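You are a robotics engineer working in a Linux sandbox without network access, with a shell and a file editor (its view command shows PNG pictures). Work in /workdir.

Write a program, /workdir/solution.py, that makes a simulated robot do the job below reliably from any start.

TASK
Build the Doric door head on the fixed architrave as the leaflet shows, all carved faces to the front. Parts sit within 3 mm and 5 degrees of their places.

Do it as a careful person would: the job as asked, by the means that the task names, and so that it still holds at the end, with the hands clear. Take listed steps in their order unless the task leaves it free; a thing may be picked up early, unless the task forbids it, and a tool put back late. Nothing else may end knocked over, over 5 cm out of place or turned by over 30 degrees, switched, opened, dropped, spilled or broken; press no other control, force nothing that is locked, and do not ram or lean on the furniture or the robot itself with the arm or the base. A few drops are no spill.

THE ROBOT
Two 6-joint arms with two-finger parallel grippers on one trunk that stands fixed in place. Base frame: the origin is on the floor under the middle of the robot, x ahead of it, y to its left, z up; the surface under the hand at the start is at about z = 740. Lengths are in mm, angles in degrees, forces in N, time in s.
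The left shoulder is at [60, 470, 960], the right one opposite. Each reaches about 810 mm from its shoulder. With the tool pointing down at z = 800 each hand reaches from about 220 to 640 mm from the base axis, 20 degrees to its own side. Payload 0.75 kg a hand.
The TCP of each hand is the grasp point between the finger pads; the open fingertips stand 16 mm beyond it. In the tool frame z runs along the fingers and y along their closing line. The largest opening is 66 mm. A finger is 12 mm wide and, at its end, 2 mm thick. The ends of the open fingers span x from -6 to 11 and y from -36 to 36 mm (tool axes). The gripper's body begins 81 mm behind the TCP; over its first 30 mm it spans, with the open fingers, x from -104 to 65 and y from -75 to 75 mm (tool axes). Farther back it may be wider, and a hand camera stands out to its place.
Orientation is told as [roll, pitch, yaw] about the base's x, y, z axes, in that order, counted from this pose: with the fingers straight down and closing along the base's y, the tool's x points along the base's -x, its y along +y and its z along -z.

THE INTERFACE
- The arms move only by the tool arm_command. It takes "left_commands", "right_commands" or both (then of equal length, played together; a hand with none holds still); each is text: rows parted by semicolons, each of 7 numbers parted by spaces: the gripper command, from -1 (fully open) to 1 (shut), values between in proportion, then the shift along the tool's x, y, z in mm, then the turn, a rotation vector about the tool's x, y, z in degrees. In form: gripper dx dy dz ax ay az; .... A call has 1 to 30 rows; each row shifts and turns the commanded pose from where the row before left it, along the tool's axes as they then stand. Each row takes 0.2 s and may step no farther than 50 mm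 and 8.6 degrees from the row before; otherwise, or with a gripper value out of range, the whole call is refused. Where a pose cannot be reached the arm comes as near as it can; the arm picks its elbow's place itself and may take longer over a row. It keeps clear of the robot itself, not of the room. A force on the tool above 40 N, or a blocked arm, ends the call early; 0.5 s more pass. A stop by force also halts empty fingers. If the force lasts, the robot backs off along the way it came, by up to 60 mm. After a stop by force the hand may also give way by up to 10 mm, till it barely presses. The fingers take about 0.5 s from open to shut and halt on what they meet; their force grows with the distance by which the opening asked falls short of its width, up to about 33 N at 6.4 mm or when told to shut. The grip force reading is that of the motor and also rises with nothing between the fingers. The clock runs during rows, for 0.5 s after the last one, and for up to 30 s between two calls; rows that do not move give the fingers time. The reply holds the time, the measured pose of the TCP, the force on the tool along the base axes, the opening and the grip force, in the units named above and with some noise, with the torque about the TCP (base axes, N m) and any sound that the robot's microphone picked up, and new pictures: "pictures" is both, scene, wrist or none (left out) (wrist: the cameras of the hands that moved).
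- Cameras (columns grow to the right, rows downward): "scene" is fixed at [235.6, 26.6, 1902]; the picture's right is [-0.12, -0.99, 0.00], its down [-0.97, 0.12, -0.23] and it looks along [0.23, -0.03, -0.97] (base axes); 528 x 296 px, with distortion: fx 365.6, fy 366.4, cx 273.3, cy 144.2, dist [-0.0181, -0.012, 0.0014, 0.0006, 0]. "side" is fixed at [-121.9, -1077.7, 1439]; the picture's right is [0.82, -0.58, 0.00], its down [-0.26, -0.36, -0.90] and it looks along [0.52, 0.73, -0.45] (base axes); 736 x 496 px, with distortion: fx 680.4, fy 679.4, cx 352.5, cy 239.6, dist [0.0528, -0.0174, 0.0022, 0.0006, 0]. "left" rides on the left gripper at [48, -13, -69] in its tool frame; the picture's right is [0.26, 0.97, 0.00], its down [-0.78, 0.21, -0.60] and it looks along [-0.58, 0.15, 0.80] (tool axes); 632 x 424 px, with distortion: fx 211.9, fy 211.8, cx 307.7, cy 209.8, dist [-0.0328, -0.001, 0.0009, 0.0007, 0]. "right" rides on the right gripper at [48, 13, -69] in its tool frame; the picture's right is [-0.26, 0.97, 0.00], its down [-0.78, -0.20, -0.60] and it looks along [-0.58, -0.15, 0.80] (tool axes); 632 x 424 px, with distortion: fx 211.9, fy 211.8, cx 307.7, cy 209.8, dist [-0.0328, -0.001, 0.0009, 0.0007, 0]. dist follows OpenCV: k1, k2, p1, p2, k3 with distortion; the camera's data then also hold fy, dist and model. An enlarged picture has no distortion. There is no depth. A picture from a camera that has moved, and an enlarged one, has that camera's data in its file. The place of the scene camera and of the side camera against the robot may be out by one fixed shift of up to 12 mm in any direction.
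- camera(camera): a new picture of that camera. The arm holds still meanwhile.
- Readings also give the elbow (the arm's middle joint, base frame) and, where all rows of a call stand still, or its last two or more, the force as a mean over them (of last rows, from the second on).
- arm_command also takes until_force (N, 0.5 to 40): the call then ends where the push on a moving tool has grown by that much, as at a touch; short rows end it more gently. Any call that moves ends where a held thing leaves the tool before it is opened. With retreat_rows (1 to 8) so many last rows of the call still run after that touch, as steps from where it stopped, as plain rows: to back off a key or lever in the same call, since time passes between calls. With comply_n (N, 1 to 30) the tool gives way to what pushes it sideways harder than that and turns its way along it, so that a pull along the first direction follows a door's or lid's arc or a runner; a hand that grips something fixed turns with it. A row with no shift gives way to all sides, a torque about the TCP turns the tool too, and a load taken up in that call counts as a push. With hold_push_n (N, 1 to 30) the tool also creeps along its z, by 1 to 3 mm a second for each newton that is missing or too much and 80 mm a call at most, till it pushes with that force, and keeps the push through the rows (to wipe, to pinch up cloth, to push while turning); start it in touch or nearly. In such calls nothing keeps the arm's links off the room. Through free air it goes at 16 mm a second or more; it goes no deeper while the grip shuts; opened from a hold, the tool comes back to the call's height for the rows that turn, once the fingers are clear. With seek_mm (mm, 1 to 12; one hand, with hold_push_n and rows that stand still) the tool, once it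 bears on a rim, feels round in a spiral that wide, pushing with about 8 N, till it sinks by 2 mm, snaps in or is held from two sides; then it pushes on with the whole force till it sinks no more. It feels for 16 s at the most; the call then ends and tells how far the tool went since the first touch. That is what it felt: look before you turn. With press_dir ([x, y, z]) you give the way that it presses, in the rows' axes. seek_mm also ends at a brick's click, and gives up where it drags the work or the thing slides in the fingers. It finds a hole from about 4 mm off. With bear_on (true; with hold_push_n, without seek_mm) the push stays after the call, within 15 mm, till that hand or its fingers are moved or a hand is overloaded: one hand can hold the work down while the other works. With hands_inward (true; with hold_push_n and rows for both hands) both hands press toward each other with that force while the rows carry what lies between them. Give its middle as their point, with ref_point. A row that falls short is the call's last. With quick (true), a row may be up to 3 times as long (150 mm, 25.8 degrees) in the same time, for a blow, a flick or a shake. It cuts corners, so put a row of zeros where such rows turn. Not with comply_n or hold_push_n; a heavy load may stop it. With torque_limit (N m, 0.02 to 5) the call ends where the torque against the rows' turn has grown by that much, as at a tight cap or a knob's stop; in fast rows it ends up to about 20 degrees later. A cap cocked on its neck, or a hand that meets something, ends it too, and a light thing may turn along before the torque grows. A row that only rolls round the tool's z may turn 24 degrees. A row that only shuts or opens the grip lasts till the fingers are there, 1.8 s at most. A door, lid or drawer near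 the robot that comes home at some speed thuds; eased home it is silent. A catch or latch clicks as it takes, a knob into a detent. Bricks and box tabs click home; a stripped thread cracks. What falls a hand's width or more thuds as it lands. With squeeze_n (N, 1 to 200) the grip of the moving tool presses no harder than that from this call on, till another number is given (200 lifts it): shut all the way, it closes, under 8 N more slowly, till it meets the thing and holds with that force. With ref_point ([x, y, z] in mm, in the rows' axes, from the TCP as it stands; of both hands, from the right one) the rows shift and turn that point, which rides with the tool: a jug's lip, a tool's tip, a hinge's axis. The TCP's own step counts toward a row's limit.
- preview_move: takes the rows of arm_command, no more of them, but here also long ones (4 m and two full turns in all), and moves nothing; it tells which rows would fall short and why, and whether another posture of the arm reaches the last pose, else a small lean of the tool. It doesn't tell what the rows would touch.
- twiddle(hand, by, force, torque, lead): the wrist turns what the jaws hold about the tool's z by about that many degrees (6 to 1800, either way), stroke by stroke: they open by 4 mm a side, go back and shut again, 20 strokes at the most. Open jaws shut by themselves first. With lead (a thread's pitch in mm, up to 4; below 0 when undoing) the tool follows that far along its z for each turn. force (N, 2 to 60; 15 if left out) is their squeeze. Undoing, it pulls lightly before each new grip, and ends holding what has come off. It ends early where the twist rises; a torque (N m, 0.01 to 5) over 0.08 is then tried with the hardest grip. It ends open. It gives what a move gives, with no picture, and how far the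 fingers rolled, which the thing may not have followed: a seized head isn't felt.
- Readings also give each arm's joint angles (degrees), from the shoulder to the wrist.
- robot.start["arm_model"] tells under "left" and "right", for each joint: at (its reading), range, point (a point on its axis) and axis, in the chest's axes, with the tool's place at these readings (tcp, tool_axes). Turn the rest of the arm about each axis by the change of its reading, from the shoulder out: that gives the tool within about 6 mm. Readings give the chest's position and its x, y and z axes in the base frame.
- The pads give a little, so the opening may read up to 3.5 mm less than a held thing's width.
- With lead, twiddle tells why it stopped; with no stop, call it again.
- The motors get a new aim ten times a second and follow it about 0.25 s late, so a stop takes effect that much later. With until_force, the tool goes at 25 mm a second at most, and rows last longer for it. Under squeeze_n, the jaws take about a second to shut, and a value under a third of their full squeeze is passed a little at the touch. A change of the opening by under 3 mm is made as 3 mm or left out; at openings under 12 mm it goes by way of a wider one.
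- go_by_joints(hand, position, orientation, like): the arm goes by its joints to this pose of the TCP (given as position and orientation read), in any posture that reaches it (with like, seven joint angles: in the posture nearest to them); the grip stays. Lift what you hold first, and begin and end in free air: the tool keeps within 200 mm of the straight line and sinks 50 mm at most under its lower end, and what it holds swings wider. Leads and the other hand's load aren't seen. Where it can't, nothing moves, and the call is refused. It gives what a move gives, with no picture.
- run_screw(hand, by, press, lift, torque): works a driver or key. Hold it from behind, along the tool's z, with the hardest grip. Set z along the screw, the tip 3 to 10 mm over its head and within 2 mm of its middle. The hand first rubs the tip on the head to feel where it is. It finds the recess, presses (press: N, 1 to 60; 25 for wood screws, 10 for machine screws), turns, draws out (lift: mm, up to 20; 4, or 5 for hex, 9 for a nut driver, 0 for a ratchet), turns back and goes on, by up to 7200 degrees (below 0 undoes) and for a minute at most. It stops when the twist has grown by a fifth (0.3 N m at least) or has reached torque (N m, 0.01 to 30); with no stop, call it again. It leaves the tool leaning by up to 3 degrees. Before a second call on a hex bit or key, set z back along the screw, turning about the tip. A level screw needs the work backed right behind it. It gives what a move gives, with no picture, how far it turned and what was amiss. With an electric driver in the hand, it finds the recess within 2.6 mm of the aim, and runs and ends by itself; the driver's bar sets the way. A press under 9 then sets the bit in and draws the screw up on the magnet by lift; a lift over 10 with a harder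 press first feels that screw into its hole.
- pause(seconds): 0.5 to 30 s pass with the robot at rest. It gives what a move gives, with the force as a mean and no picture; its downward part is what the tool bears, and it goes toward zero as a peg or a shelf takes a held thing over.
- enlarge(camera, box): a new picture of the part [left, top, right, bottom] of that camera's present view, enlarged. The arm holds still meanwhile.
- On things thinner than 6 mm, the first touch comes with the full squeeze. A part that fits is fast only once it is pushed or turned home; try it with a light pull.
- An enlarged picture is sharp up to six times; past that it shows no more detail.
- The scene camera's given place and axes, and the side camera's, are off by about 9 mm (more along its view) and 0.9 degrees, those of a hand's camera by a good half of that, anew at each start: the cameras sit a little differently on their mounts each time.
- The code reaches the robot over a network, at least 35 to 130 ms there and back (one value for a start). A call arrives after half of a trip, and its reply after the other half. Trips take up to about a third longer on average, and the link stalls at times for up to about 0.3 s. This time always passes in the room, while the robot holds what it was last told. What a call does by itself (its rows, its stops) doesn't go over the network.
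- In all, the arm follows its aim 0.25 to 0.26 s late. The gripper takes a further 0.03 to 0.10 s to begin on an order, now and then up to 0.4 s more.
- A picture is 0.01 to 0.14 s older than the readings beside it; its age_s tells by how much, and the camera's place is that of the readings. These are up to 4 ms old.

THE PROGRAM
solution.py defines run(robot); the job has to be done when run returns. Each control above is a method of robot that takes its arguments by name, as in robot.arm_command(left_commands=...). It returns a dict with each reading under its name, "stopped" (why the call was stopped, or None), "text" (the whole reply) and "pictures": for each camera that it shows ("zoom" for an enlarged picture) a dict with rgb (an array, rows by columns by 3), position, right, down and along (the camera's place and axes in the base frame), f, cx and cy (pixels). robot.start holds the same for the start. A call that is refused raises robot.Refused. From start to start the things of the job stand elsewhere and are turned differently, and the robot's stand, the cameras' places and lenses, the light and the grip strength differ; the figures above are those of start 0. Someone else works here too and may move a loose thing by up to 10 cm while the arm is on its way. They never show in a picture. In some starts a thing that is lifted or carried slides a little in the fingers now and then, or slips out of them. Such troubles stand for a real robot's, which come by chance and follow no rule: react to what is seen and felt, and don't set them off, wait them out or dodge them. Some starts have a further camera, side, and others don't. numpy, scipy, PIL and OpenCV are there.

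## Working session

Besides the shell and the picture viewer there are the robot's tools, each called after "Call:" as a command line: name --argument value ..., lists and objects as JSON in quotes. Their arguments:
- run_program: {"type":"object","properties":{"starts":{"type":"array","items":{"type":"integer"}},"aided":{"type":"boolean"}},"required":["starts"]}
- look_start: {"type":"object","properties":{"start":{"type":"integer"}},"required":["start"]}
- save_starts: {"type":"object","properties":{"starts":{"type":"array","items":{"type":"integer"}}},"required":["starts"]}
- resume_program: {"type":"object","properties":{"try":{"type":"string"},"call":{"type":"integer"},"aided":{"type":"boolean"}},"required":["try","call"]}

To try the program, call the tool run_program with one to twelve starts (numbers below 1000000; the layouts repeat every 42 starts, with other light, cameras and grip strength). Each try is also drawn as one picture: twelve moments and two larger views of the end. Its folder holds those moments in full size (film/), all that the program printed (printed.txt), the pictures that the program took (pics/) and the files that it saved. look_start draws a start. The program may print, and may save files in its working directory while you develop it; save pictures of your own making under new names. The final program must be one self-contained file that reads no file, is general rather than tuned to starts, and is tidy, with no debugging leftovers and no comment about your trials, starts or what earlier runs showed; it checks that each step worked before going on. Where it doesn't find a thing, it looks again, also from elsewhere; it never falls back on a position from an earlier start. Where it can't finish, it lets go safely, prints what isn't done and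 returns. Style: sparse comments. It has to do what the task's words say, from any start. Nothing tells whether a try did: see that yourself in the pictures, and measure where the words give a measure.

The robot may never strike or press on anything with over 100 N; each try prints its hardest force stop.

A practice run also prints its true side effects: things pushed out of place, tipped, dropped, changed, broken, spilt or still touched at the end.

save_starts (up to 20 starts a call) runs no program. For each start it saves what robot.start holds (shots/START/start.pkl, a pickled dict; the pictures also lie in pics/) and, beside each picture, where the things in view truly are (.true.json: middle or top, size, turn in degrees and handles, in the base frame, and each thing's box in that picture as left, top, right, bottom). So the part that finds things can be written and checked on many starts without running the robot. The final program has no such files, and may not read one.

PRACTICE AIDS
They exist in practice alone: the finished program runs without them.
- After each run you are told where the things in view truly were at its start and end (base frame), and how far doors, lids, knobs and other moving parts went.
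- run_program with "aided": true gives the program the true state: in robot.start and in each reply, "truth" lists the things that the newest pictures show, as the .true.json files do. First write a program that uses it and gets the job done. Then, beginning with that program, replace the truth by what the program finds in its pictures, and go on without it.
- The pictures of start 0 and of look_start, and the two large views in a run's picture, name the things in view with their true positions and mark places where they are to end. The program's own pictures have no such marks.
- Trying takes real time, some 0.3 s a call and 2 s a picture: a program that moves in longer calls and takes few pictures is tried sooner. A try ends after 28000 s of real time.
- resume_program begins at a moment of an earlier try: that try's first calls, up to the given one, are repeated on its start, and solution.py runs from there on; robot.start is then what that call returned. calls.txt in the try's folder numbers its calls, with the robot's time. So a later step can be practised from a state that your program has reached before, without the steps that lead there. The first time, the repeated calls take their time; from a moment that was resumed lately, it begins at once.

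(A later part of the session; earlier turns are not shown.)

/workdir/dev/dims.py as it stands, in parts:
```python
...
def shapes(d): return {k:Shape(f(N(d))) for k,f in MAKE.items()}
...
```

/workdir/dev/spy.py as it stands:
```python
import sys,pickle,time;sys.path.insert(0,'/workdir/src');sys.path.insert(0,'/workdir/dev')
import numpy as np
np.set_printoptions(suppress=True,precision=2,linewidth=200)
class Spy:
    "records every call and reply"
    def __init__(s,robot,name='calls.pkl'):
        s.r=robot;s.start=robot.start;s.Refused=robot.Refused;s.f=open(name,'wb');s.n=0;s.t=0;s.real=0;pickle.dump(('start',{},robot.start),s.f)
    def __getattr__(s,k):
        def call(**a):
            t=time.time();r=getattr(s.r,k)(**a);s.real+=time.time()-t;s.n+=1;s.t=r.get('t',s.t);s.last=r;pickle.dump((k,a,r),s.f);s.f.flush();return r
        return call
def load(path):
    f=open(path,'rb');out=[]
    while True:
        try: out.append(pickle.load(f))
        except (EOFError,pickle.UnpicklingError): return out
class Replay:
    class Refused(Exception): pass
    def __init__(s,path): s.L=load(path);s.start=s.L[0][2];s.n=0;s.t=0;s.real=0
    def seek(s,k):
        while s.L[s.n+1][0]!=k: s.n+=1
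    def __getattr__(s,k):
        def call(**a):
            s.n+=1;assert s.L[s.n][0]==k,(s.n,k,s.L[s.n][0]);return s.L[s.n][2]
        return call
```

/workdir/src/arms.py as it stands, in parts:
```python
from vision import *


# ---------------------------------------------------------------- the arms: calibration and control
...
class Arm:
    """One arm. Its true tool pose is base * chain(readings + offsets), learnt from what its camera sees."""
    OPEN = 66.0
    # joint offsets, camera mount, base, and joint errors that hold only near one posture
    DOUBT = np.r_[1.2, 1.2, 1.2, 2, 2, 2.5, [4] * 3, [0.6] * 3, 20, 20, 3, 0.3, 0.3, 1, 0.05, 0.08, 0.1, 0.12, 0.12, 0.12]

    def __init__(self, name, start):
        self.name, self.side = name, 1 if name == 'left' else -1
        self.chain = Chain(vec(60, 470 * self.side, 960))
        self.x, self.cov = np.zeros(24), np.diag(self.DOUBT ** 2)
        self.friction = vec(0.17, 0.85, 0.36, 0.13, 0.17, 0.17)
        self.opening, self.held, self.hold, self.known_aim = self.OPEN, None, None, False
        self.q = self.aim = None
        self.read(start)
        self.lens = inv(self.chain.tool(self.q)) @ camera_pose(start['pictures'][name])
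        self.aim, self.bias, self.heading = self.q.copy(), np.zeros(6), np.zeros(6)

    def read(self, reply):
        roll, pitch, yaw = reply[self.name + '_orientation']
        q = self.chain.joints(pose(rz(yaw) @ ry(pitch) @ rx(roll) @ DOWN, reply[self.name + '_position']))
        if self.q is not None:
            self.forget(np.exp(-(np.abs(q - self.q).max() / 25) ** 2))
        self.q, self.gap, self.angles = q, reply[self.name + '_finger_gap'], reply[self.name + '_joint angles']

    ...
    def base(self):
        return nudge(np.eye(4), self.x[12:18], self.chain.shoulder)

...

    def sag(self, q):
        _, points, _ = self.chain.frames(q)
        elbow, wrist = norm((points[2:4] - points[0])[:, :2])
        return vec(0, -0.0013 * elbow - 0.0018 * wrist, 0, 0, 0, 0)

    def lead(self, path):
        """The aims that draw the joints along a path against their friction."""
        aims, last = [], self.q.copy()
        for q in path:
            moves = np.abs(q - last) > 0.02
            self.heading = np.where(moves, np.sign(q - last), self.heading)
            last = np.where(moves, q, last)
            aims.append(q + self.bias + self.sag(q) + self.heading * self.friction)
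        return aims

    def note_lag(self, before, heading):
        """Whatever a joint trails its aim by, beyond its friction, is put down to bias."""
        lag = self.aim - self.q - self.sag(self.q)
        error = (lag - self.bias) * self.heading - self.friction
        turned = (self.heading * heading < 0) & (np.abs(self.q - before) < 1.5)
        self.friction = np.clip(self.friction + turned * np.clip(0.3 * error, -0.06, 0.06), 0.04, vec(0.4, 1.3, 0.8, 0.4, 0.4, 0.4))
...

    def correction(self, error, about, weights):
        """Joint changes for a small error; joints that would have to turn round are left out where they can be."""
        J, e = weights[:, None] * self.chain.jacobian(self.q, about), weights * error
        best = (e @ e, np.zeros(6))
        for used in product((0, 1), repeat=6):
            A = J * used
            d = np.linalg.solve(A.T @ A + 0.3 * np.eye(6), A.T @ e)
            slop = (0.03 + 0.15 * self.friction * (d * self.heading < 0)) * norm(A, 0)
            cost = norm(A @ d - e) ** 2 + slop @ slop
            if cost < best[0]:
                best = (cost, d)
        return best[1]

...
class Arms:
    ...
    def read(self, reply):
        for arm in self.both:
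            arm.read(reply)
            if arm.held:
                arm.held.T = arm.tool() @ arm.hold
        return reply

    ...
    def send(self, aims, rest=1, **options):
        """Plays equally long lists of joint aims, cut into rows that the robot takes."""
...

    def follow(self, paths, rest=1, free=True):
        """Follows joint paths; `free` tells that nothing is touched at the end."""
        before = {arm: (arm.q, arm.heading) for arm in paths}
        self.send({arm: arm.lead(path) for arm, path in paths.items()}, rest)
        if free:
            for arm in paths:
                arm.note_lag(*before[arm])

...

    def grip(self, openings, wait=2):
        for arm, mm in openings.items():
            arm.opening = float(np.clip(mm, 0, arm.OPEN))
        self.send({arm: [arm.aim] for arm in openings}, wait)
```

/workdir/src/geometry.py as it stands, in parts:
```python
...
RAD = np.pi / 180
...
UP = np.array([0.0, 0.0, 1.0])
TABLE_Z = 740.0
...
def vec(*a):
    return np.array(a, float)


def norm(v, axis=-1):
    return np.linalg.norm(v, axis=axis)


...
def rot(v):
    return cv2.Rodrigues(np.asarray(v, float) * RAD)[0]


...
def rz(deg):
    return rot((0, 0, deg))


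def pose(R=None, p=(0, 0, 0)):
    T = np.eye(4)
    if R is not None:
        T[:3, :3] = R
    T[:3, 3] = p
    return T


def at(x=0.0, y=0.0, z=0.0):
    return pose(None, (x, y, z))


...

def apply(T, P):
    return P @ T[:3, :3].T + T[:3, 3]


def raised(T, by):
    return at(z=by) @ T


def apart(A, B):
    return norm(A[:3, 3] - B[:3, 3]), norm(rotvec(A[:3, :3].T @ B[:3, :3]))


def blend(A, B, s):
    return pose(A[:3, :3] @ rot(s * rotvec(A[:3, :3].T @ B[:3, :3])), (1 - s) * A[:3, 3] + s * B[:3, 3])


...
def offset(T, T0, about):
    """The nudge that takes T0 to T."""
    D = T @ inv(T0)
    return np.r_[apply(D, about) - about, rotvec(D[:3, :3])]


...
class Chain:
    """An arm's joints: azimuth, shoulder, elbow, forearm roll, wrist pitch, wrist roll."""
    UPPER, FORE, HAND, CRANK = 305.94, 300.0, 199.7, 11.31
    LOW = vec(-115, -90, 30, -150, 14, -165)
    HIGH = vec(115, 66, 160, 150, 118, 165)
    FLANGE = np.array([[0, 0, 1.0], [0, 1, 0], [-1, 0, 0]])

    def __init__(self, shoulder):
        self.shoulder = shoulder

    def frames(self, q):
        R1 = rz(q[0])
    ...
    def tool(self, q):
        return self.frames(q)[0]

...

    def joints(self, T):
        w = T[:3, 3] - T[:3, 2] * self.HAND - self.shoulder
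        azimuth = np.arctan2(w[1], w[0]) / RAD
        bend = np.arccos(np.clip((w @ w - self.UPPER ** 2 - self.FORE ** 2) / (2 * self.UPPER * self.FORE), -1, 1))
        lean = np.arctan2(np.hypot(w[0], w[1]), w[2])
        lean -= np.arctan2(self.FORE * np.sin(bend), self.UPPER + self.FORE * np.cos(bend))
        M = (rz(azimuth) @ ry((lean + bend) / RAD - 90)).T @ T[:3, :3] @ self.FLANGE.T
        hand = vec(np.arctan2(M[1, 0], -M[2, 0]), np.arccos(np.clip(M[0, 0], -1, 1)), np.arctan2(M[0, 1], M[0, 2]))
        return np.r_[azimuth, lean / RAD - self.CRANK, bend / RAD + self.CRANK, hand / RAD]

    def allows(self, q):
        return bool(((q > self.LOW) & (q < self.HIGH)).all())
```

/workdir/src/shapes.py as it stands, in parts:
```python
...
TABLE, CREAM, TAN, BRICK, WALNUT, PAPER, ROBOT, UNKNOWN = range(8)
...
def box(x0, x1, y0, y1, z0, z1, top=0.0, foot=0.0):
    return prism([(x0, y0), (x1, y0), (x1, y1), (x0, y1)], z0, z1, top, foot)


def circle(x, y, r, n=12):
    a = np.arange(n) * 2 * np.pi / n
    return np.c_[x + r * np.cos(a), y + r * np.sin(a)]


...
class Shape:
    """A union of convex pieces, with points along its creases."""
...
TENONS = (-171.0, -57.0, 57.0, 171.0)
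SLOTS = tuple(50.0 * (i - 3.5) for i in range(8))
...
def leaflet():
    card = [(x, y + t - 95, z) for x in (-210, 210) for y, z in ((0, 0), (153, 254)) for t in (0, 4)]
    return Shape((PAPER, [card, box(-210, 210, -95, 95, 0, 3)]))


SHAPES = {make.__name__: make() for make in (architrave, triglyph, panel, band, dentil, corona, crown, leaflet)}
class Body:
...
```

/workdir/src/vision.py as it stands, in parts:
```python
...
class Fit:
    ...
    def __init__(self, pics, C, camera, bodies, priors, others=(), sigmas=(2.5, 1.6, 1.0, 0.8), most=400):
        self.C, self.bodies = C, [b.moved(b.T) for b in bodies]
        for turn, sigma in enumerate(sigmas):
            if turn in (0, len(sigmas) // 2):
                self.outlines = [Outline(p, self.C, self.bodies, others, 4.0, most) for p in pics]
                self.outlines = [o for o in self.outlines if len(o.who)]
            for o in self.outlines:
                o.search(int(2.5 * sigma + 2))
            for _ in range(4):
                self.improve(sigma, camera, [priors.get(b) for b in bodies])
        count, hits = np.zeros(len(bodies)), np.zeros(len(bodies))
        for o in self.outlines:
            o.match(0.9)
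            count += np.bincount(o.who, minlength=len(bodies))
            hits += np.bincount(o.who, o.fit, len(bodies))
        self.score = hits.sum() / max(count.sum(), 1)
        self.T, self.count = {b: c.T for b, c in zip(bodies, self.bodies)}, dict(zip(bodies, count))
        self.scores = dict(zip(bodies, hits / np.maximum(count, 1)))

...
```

```bash
cd /workdir; python - <<'EOF'
s=open('src/geometry.py').read()
s=s[:s.index("    def joints(self, T):")]+'''    def joints(self, T):
        """The angles for one tool pose or for an array of them; out of reach, the arm is straight."""
        x, y, z = np.moveaxis(T[..., :3, 3] - T[..., :3, 2] * self.HAND - self.shoulder, -1, 0)
        azimuth = np.arctan2(y, x)
        bend = np.arccos(np.clip((x * x + y * y + z * z - self.UPPER ** 2 - self.FORE ** 2) / (2 * self.UPPER * self.FORE), -1, 1))
        lean = np.arctan2(np.hypot(x, y), z) - np.arctan2(self.FORE * np.sin(bend), self.UPPER + self.FORE * np.cos(bend))
        out = np.stack([np.cos(azimuth), np.sin(azimuth), 0 * x], -1)
        along = out * np.sin(lean + bend)[..., None] + UP * np.cos(lean + bend)[..., None]
        across = np.cross(UP, out)
        M = np.stack([along, across, np.cross(along, across)], -2) @ T[..., :3, :3] @ self.FLANGE.T
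        return np.stack([azimuth, lean - self.CRANK * RAD, bend + self.CRANK * RAD, np.arctan2(M[..., 1, 0], -M[..., 2, 0]),
                         np.arccos(np.clip(M[..., 0, 0], -1, 1)), np.arctan2(M[..., 0, 1], M[..., 0, 2])], -1) / RAD

    def allows(self, q, slack=0.0):
        return ((q > self.LOW - slack) & (q < self.HIGH + slack)).all(-1)
'''
s=s.replace("LOW = vec(-115, -90, 30, -150, 14, -165)","LOW = vec(-115, -90, 24, -150, 14, -165)")
s=s.replace('''def apply(T, P):
    return P @ T[:3, :3].T + T[:3, 3]
''','''def apply(T, P):
    if T.ndim > 2:
        return P @ T[:, :3, :3].transpose(0, 2, 1) + T[:, None, :3, 3]
    return P @ T[:3, :3].T + T[:3, 3]
''')
open('src/geometry.py','w').write(s)

s=open('src/shapes.py').read()
s=s.replace('''    card = [(x, y + t - 95, z) for x in (-210, 210) for y, z in ((0, 0), (153, 254)) for t in (0, 4)]
    return Shape((PAPER, [card, box(-210, 210, -95, 95, 0, 3)]))
''','''    strips = [[(x, 19.1 * k + t - 95, 31.75 * k) for x in (-210, 210) for k in (i, i + 1) for t in (0, 4)] for i in range(8)]
    return Shape((PAPER, strips + [box(-210, 210, -95, 95, 0, 3)]))
''')
open('src/shapes.py','w').write(s)

s=open('src/vision.py').read()
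s=s.replace('''        self.score = hits.sum() / max(count.sum(), 1)
''','''        self.score, self.support = hits.sum() / max(count.sum(), 1), hits.sum() - 0.2 * count.sum()
''')
open('src/vision.py','w').write(s)

s=open('src/arms.py').read()
a=s.index("    def sag(self, q):");b=s.index("    def correction(self")
s=s[:a]+'''    def sag(self, q):
        _, points, _ = self.chain.frames(q)
        elbow, wrist = norm((points[2:4] - points[0])[:, :2])
        return vec(0, -0.0013 * elbow - 0.0018 * wrist, -0.0017 * (wrist - elbow), 0, 0, 0)

    def lead(self, path):
        """The aims that draw the joints along a path against their friction."""
        aims, last = [], self.q.copy()
        for q in path:
            moves = np.abs(q - last) > 0.02
            self.heading = np.where(moves, np.sign(q - last), self.heading)
            last = np.where(moves, q, last)
            aims.append(q + self.bias + self.sag(q) + self.heading * self.FRICTION)
        return aims

    def note_lag(self, share):
        """Whatever a joint trails its aim by, beyond its sag and friction, is put down to bias."""
        self.bias = self.bias + share * (self.aim - self.q - self.sag(self.q) - self.heading * self.FRICTION - self.bias)

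'''+s[b:]
s=s.replace("self.friction * (d","self.FRICTION * (d")
s=s.replace("        self.friction = vec(0.17, 0.85, 0.36, 0.13, 0.17, 0.17)\n","")
s=s.replace("    OPEN = 66.0\n","    OPEN = 66.0\n    FRICTION = vec(0.13, 0.84, 0.32, 0.18, 0.12, 0.11)\n")
s=s.replace("self.chain = Chain(vec(60, 470 * self.side, 960))","self.chain = Chain(vec(*start['arm_model'][name]['point'][1]) + np.round(start['chest position']))")
s=s.replace("self.opening, self.held, self.hold, self.known_aim = self.OPEN, None, None, False","self.opening, self.known_aim = self.OPEN, False\n        self.held = self.hold = self.hold_cov = None")
a=s.index("    def follow(self, paths");b=s.index("    def grip(self")
s=s[:a]+'''    def follow(self, paths, rest=1, learn=1.0):
        self.send({arm: arm.lead(path) for arm, path in paths.items()}, rest)
        for arm in paths:
            arm.note_lag(learn)

    def glide(self, goals, step=12.0, **options):
        """Moves the tools along straight lines."""
        n = max(int(max(mm / step, deg / 6)) + 1 for mm, deg in (apart(arm.tool(), T) for arm, T in goals.items()))
        self.follow({arm: [arm.joints(blend(arm.tool(), T, (i + 1) / n)) for i in range(n)] for arm, T in goals.items()}, **options)

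    def settle(self, goals, level, height, turn, points=None, tries=5):
        """Brings the tools to their goals within so many mm sideways and upwards and so many degrees."""
        weights = 1 / vec(level, level, height, turn, turn, turn)
        for attempt in range(tries + 1):
            paths = {}
            for arm, T in goals.items():
                about = apply(arm.tool(), points[arm] if points else vec(0, 0, 8))
                error = offset(T, arm.tool(), about)
                note('   settle', arm.name[0], error)  #D
                if norm(error[:2]) > level or abs(error[2]) > height or norm(error[3:]) > 1.5 * turn:
                    paths[arm] = [arm.q + 0.85 * arm.correction(error, about, weights)]
            if not paths or attempt == tries:
                return not paths
            self.follow(paths)

'''+s[b:]
s=s.replace("from vision import *\n","from vision import *\nfrom notes import *\n")
open('src/arms.py','w').write(s)
EOF
cat > src/notes.py <<'EOF'
import numpy as np,time
np.set_printoptions(suppress=True,precision=1,linewidth=200)
LOG={}
def note(*a):
    if 'f' in LOG: print(*[round(float(x),2) if isinstance(x,(float,np.floating)) else x for x in a],file=LOG['f'],flush=True)
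def keep(*a,**k):
    if 'keep' in LOG: LOG['keep'](*a,**k)
EOF
cat > src/planning.py <<'EOF'
from overhead import *


# ---------------------------------------------------------------- room for the hand

def lattice(xs, ys, zs):
    return np.array(list(product(xs, ys, zs)), float)


def finger_points():
    points = []
    for z in (16, 12, 8, 3, -3, -10, -18, -27, -36, -45, -58):
        s = min((16 - z) / 60, 1)
        xs = np.linspace(-4 - 24 * s, 10 + 18 * s, 3 + int(4 * s))
        points += [(x, 0, z) for x in xs] + [(x, 2 + 24 * s, z) for x in xs[::2]]
    return np.array(points)


FINGER = finger_points()
PALM = np.vstack([lattice(np.linspace(-36, 30, 6), np.linspace(-78, 78, 12), [-69]), lattice([-36, 30], np.linspace(-78, 78, 9), [-102]),
                  lattice([35, 48, 62], [-27, -13, 0, 13, 27], [-68, -80, -93]),
                  lattice(np.linspace(-119, -59, 5), [-24, -8, 8, 24], [-87, -137]), lattice([-119], [-24, 0, 24], [-112]),
                  *(np.c_[circle(0, 0, 42, 10), np.full(10, z)] for z in (-125, -160, -200, -240))])
PAD = vec(2, 0, 8)


def hand_points(opening):
    one = FINGER + (0, opening / 2, 0)
    return np.vstack([one, one * (1, -1, 1), PALM])


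class Obstacles:
    """Upright boxes over the footprints of things; all that lies under a top counts as solid."""

    def __init__(self, bodies, fixtures=()):
        rows = []
        for corners in [apply(b.T, piece) for b in bodies for piece in b.shape.pieces] + list(fixtures):
            (x, y), (a, b), turn = cv2.minAreaRect(corners[:, :2].astype('f4'))
            rows.append((x, y, a / 2, b / 2, np.cos(turn * RAD), np.sin(turn * RAD), corners[:, 2].max()))
        self.boxes = np.array(rows, 'f4').reshape(-1, 7)

    def plus(self, bodies):
        more = Obstacles(bodies)
        more.boxes = np.vstack([self.boxes, more.boxes])
        return more

    def clearance(self, P, most=30.0):
        """The least distance of each set of points (..., n, 3) from the boxes."""
        flat = P.reshape(-1, 3).astype('f4')
        best = np.full(len(flat), most, 'f4')
        lo, hi = flat.min(0) - most, flat.max(0) + most
        for x, y, a, b, c, s, top in self.boxes:
            wx, wy = abs(c) * a + abs(s) * b, abs(s) * a + abs(c) * b
            if top > lo[2] and x + wx > lo[0] and x - wx < hi[0] and y + wy > lo[1] and y - wy < hi[1]:
                i = np.flatnonzero(flat[:, 2] < top + most)
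                dx, dy, dz = flat[i, 0] - x, flat[i, 1] - y, flat[i, 2] - top
                d = np.array([np.abs(c * dx + s * dy) - a, np.abs(c * dy - s * dx) - b, dz])
                best[i] = np.minimum(best[i], np.sqrt((np.maximum(d, 0) ** 2).sum(0)) + np.minimum(d.max(0), 0))
        return best.reshape(P.shape[:-1]).min(-1)


# ---------------------------------------------------------------- grasps

class Grasps:
    """Tool poses in a part's frame, made from pinches: closing axis, width, pad centres, risk, approach angles."""

    def __init__(self, *pinches, play=6.0):
        rows = []
        for axis, width, centres, risk, angles in pinches:
            e = np.eye(3)[axis]
            start = -UP if axis < 2 else vec(0, 1, 0)
            for centre, angle, flip in product(centres, angles, (1, -1)):
                z = rot(angle * e) @ start
                T = pose(np.array([np.cross(flip * e, z), flip * e, z]).T, centre) @ at(*-PAD)
                rows.append((T, width, min(width + 2 * play, Arm.OPEN), risk))
        self.T, self.width, self.opening, self.risk = (np.array(c) for c in zip(*rows))
        self.points = np.array([apply(T, hand_points(opening)) for T, _, opening, _ in rows], 'f4')

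    def costs(self, arm, T, obstacles, lift=0.0, among=True):
        """How awkward each grasp is for a part at T that is also to be held `lift` mm higher."""
        tools = T @ self.T
        q = np.array([arm.joints(raised(tools, h)) for h in (0, lift)])
        i = np.flatnonzero(arm.chain.allows(q).all(0) & (tools[:, 2, 2] < -0.2) & among)
        cost = np.full(len(tools), np.inf)
        i = i[(self.points[i] @ T[2, :3]).min(1) + T[2, 3] > TABLE_Z + 1.8]
        if len(i):
            P, q = apply(T, self.points[i]), q[:, i]
            split = 2 * len(FINGER)
            room = np.minimum(obstacles.clearance(P[:, :split], 10), 0.6 * obstacles.clearance(P[:, split:], 16))
            strain = (np.maximum(55 - q[..., 2].min(0), 0) / 12) ** 2 + np.maximum(25 - q[..., 4].min(0), 0) / 6
            strain += np.maximum(np.abs(q[0, :, 5]) - 110, 0) / 60 + np.maximum(np.abs(q[0, :, 3]) - 90, 0) / 30
            cost[i] = np.where(room > 1.1, self.risk[i] + strain + 1.5 * (1 + tools[i, 2, 2]) + 5 / np.maximum(room, 1), np.inf)
        return cost


ROUND, TILTS = np.arange(0, 360, 10), np.arange(-60, 61, 5)
BOARD_PINCH = dict(band=(42, 0, 28), corona=(58, 0, 13.5), crown=(57, 0, 20))
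GRASPS = dict(
    triglyph=Grasps((0, 52, [(0, -7, 53), (0, 7, 53)], 0.3, ROUND), (0, 52, [(0, 0, 33)], 0.6, ROUND),
                    (1, 40, [(0, 0, 53), (0, 0, 33)], 0.3, ROUND), (1, 40, [(-15, 0, 53), (15, 0, 53)], 0.6, TILTS)),
    panel=Grasps((1, 28.1, [(x, 3.05, 57.5) for x in (-23, 23)], 0.6, TILTS), (1, 33, [(0, 0.6, 50), (0, 0.6, 32.5)], 1.0, ROUND),
                 (0, 61.1, [(0, -15.8, 52)], 1.5, np.arange(40, 76, 5)), (0, 61.1, [(0, 15, 32.5), (0, -15.8, 32.5)], 3.0, ROUND)),
    dentil=Grasps((0, 28, [(0, -10, 15)], 0, np.arange(-60, 66, 5)), (0, 28, [(0, -4, 11)], 0.7, ROUND),
                  (1, 27.5, [(0, -4.05, 15), (0, -4.05, 11)], 0.7, ROUND), (2, 22.3, [(0, -7, 11.15), (0, -3, 11.15)], 0.7, ROUND), play=5.0))
END_GRASPS = {}
for name, (wide, y, z) in BOARD_PINCH.items():
    half = SHAPES[name].hi[0]
    GRASPS[name] = Grasps(*((1, wide, [(x, y, z)], (x / 20) ** 2, TILTS) for x in (-45, -30, -15, 0, 15, 30, 45)))
    END_GRASPS[name] = Grasps((1, wide, [(s * (half - d), y, z) for s in (-1, 1) for d in (18, 35, 55)], 0, TILTS))


# ---------------------------------------------------------------- paths

def ease(t):
    t = np.clip(t, 0, 1)
    return t * t * (3 - 2 * t)


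def lifted(arm, T, by):
    """The tool so much higher, and drawn in as far as its reach then demands."""
    wrist = T[:3, 3] - T[:3, 2] * Chain.HAND - apply(arm.base(), arm.chain.shoulder)
    out = np.sqrt(max(max(norm(wrist), 585) ** 2 - (wrist[2] + by) ** 2, 1))
    return at(*wrist[:2] * min(out / norm(wrist[:2]) - 1, 0), by) @ T


def route(arm, goal, obstacles, points, level=False):
    """A joint path that rises as little as it needs to keep the points (tool frame) clear; None if there is none."""
    start, end = arm.q, arm.joints(goal)
    t = np.linspace(0, 1, 41)
    s, rise = ease((t - 0.12) / 0.76), ease(t / 0.3) * ease((1 - t) / 0.3)
    by_joints = [arm.tool(start + k * (end - start)) for k in s]
    upright = [pose(blend(arm.tool(), goal, k)[:3, :3], T[:3, 3]) for k, T in zip(s, by_joints)]
    for plain, height in product([upright, by_joints][not level:], (0, 15, 30, 50, 75, 100, 130, 165, 200)):
        tools = np.array([lifted(arm, T, height * h) for T, h in zip(plain, rise)])
        q = arm.joints(tools)
        if np.abs(np.diff(q, axis=0)).max() > 25 or not arm.chain.allows(q[4:-4], 8).all():
            continue
        P = apply(tools, points)
        room = np.minimum(obstacles.clearance(P), P[..., 2].min(1) - TABLE_Z)
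        gone = [norm(P - P[i]).mean(1) for i in (0, -1)]
        if (room > np.minimum(20, np.minimum(room[0] + 0.15 * gone[0], room[-1] + 0.15 * gone[1]) - 2)).all():
            pace = np.maximum(norm(np.diff(P, axis=0)).max(1) / np.clip(12 + 0.4 * np.minimum(*gone)[1:], 0, 44), np.abs(np.diff(q, axis=0)).max(1) / 10)
            clock = np.r_[0, np.cumsum(pace + 1e-6)]
            ticks = np.linspace(0, clock[-1], int(clock[-1]) + 2)[1:]
            return list(np.array([np.interp(ticks, clock, joint) for joint in q.T]).T)
    return None
EOF
cat > /tmp/a.py <<'EOF'
import sys,time;sys.path.insert(0,'/workdir/dev')
t=time.time()
from spy import *
from planning import *
print(time.time()-t,{k:len(g.T) for k,g in GRASPS.items()},len(FINGER),len(PALM))
S=load('runs/010_start0/calls.pkl')[0][2];A=[Arm(n,S) for n in ('left','right')]
print(A[0].chain.shoulder,A[1].q,A[1].chain.joints(A[1].chain.tool(A[1].q)))
def desc(G,T,i): 
    t=T@G.T[i];return 'w%d c%s z%s cam%s'%(G.width[i],apply(G.T[i],PAD).round().astype(int),t[:3,2].round(2),'lo' if t[2,0]<0 else 'hi')
for cx,cy in ((595,0),(595,-57),(560,-120)):
    F=Body('architrave',pose(rz(-90),(cx,cy,740)));B=[F];print('frame',cx,cy)
    def tryit(kind,T,lo,hi,G=None):
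        G=G or GRASPS[kind];O=Obstacles(B+[Body(kind,raised(T,lo))]);t=time.time()
        c=np.array([G.costs(a,raised(T,lo),O,hi-lo) for a in A]);o=[]
        for k in range(2):
            i=c[k].argmin()
            if np.isfinite(c[k,i]): o.append('%s %.1f n%d el%d %s'%(A[k].name[0],c[k,i],np.isfinite(c[k]).sum(),A[k].joints(raised(T,hi)@G.T[i])[2],desc(G,T,i)))
        print(' ',kind,lo,int(T[1,3]),' | '.join(o))
    for x in TENONS[1:3]: tryit('triglyph',F.T@at(x,0,57),0,25)
    B+=[Body('triglyph',F.T@at(x,0,57)) for x in TENONS]
    for lo in (20,40): tryit('panel',F.T@at(0,0,57),lo,78)
    tryit('band',F.T@at(0,0,122.7),0,25,END_GRASPS['band']);b=Body('band',F.T@at(0,0,122.7));B.append(b)
    for x in SLOTS[3:5]: tryit('dentil',b.T@at(x,-21,12.5),0,35)
    tryit('crown',b.T@at(0,-20,52),0,25,END_GRASPS['crown'])
EOF
python /tmp/a.py
```

```text
1.2871840000152588 {'triglyph': 460, 'panel': 404, 'dentil': 412, 'band': 350, 'corona': 350, 'crown': 350} 79 218
[ 60. 470. 960.] [51.3 12.7 82.5 -0.1 85.6 51.1] [51.3 12.7 82.5 -0.1 85.6 51.1]
frame 595 0
  triglyph 0 57 l 1.7 n42 el58 w52 c[ 0 -7 53] z[ 0.8  0.  -0.6] camhi
  triglyph 0 -57 r 1.7 n42 el58 w52 c[ 0 -7 53] z[ 0.8  0.  -0.6] camhi
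  panel 20 0 
  panel 40 0 l 4.7 n9 el51 w61 c[  0 -16  52] z[ 1.   0.  -0.3] camlo | r 4.7 n9 el51 w61 c[  0 -16  52] z[ 1.   0.  -0.3] camlo
  band 0 0 l 1.2 n53 el52 w42 c[-187    0   28] z[ 0.  -0.6 -0.8] camhi | r 1.2 n53 el52 w42 c[187   0  28] z[-0.   0.6 -0.8] camhi
  dentil 0 25 
  dentil 0 -25 
  crown 0 0 l 1.4 n60 el52 w57 c[-208    0   20] z[ 0.  -0.5 -0.9] camhi | r 1.4 n60 el52 w57 c[208   0  20] z[-0.   0.5 -0.9] camhi
frame 595 -57
  triglyph 0 0 l 2.6 n4 el47 w52 c[ 0 -7 53] z[ 0.9  0.  -0.3] camhi | r 2.6 n4 el47 w52 c[ 0 -7 53] z[ 0.9  0.  -0.3] camhi
  triglyph 0 -114 r 1.3 n78 el54 w52 c[ 0 -7 53] z[ 0.5  0.  -0.9] camlo
  panel 20 -57 r 5.7 n3 el38 w33 c[ 0  1 50] z[-0.   0.9 -0.5] camlo
  panel 40 -57 r 3.7 n16 el45 w33 c[ 0  1 50] z[-0.   0.9 -0.3] camlo
  band 0 -57 l 1.5 n36 el53 w42 c[-187    0   28] z[ 0.  -0.8 -0.6] camhi | r 1.0 n68 el53 w42 c[187   0  28] z[-0.   0.5 -0.9] camhi
  dentil 0 -32 
  dentil 0 -82 r 6.6 n1 el36 w28 c[  0 -10  15] z[ 0.4  0.  -0.9] camlo
  crown 0 -57 l 1.5 n45 el51 w57 c[-208    0   20] z[ 0.  -0.6 -0.8] camhi | r 1.2 n78 el53 w57 c[208   0  20] z[-0.   0.3 -0.9] camhi
frame 560 -120
  triglyph 0 -63 r 1.5 n76 el62 w52 c[ 0 -7 53] z[ 0.6  0.  -0.8] camhi
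  triglyph 0 -177 r 1.2 n129 el57 w52 c[ 0 -7 53] z[ 0.2  0.  -1. ] camlo
  panel 20 -120 r 2.2 n13 el56 w33 c[ 0  1 50] z[-0.   0.6 -0.8] camlo
  panel 40 -120 r 2.2 n27 el56 w33 c[ 0  1 50] z[-0.   0.6 -0.8] camlo
  band 0 -120 l 1.4 n36 el54 w42 c[-187    0   28] z[ 0.  -0.8 -0.6] camhi | r 0.8 n119 el60 w42 c[187   0  28] z[ 0.  0. -1.] camhi
  dentil 0 -95 r 3.9 n2 el50 w28 c[  0 -10  15] z[ 0.3  0.  -0.9] camlo
  dentil 0 -145 r 3.8 n2 el65 w28 c[  0 -10  15] z[ 0.3  0.  -0.9] camlo
  crown 0 -120 l 1.5 n44 el55 w57 c[-208    0   20] z[ 0.  -0.6 -0.8] camhi | r 1.1 n126 el64 w57 c[208   0  20] z[ 0.  0. -1.] camhi
```

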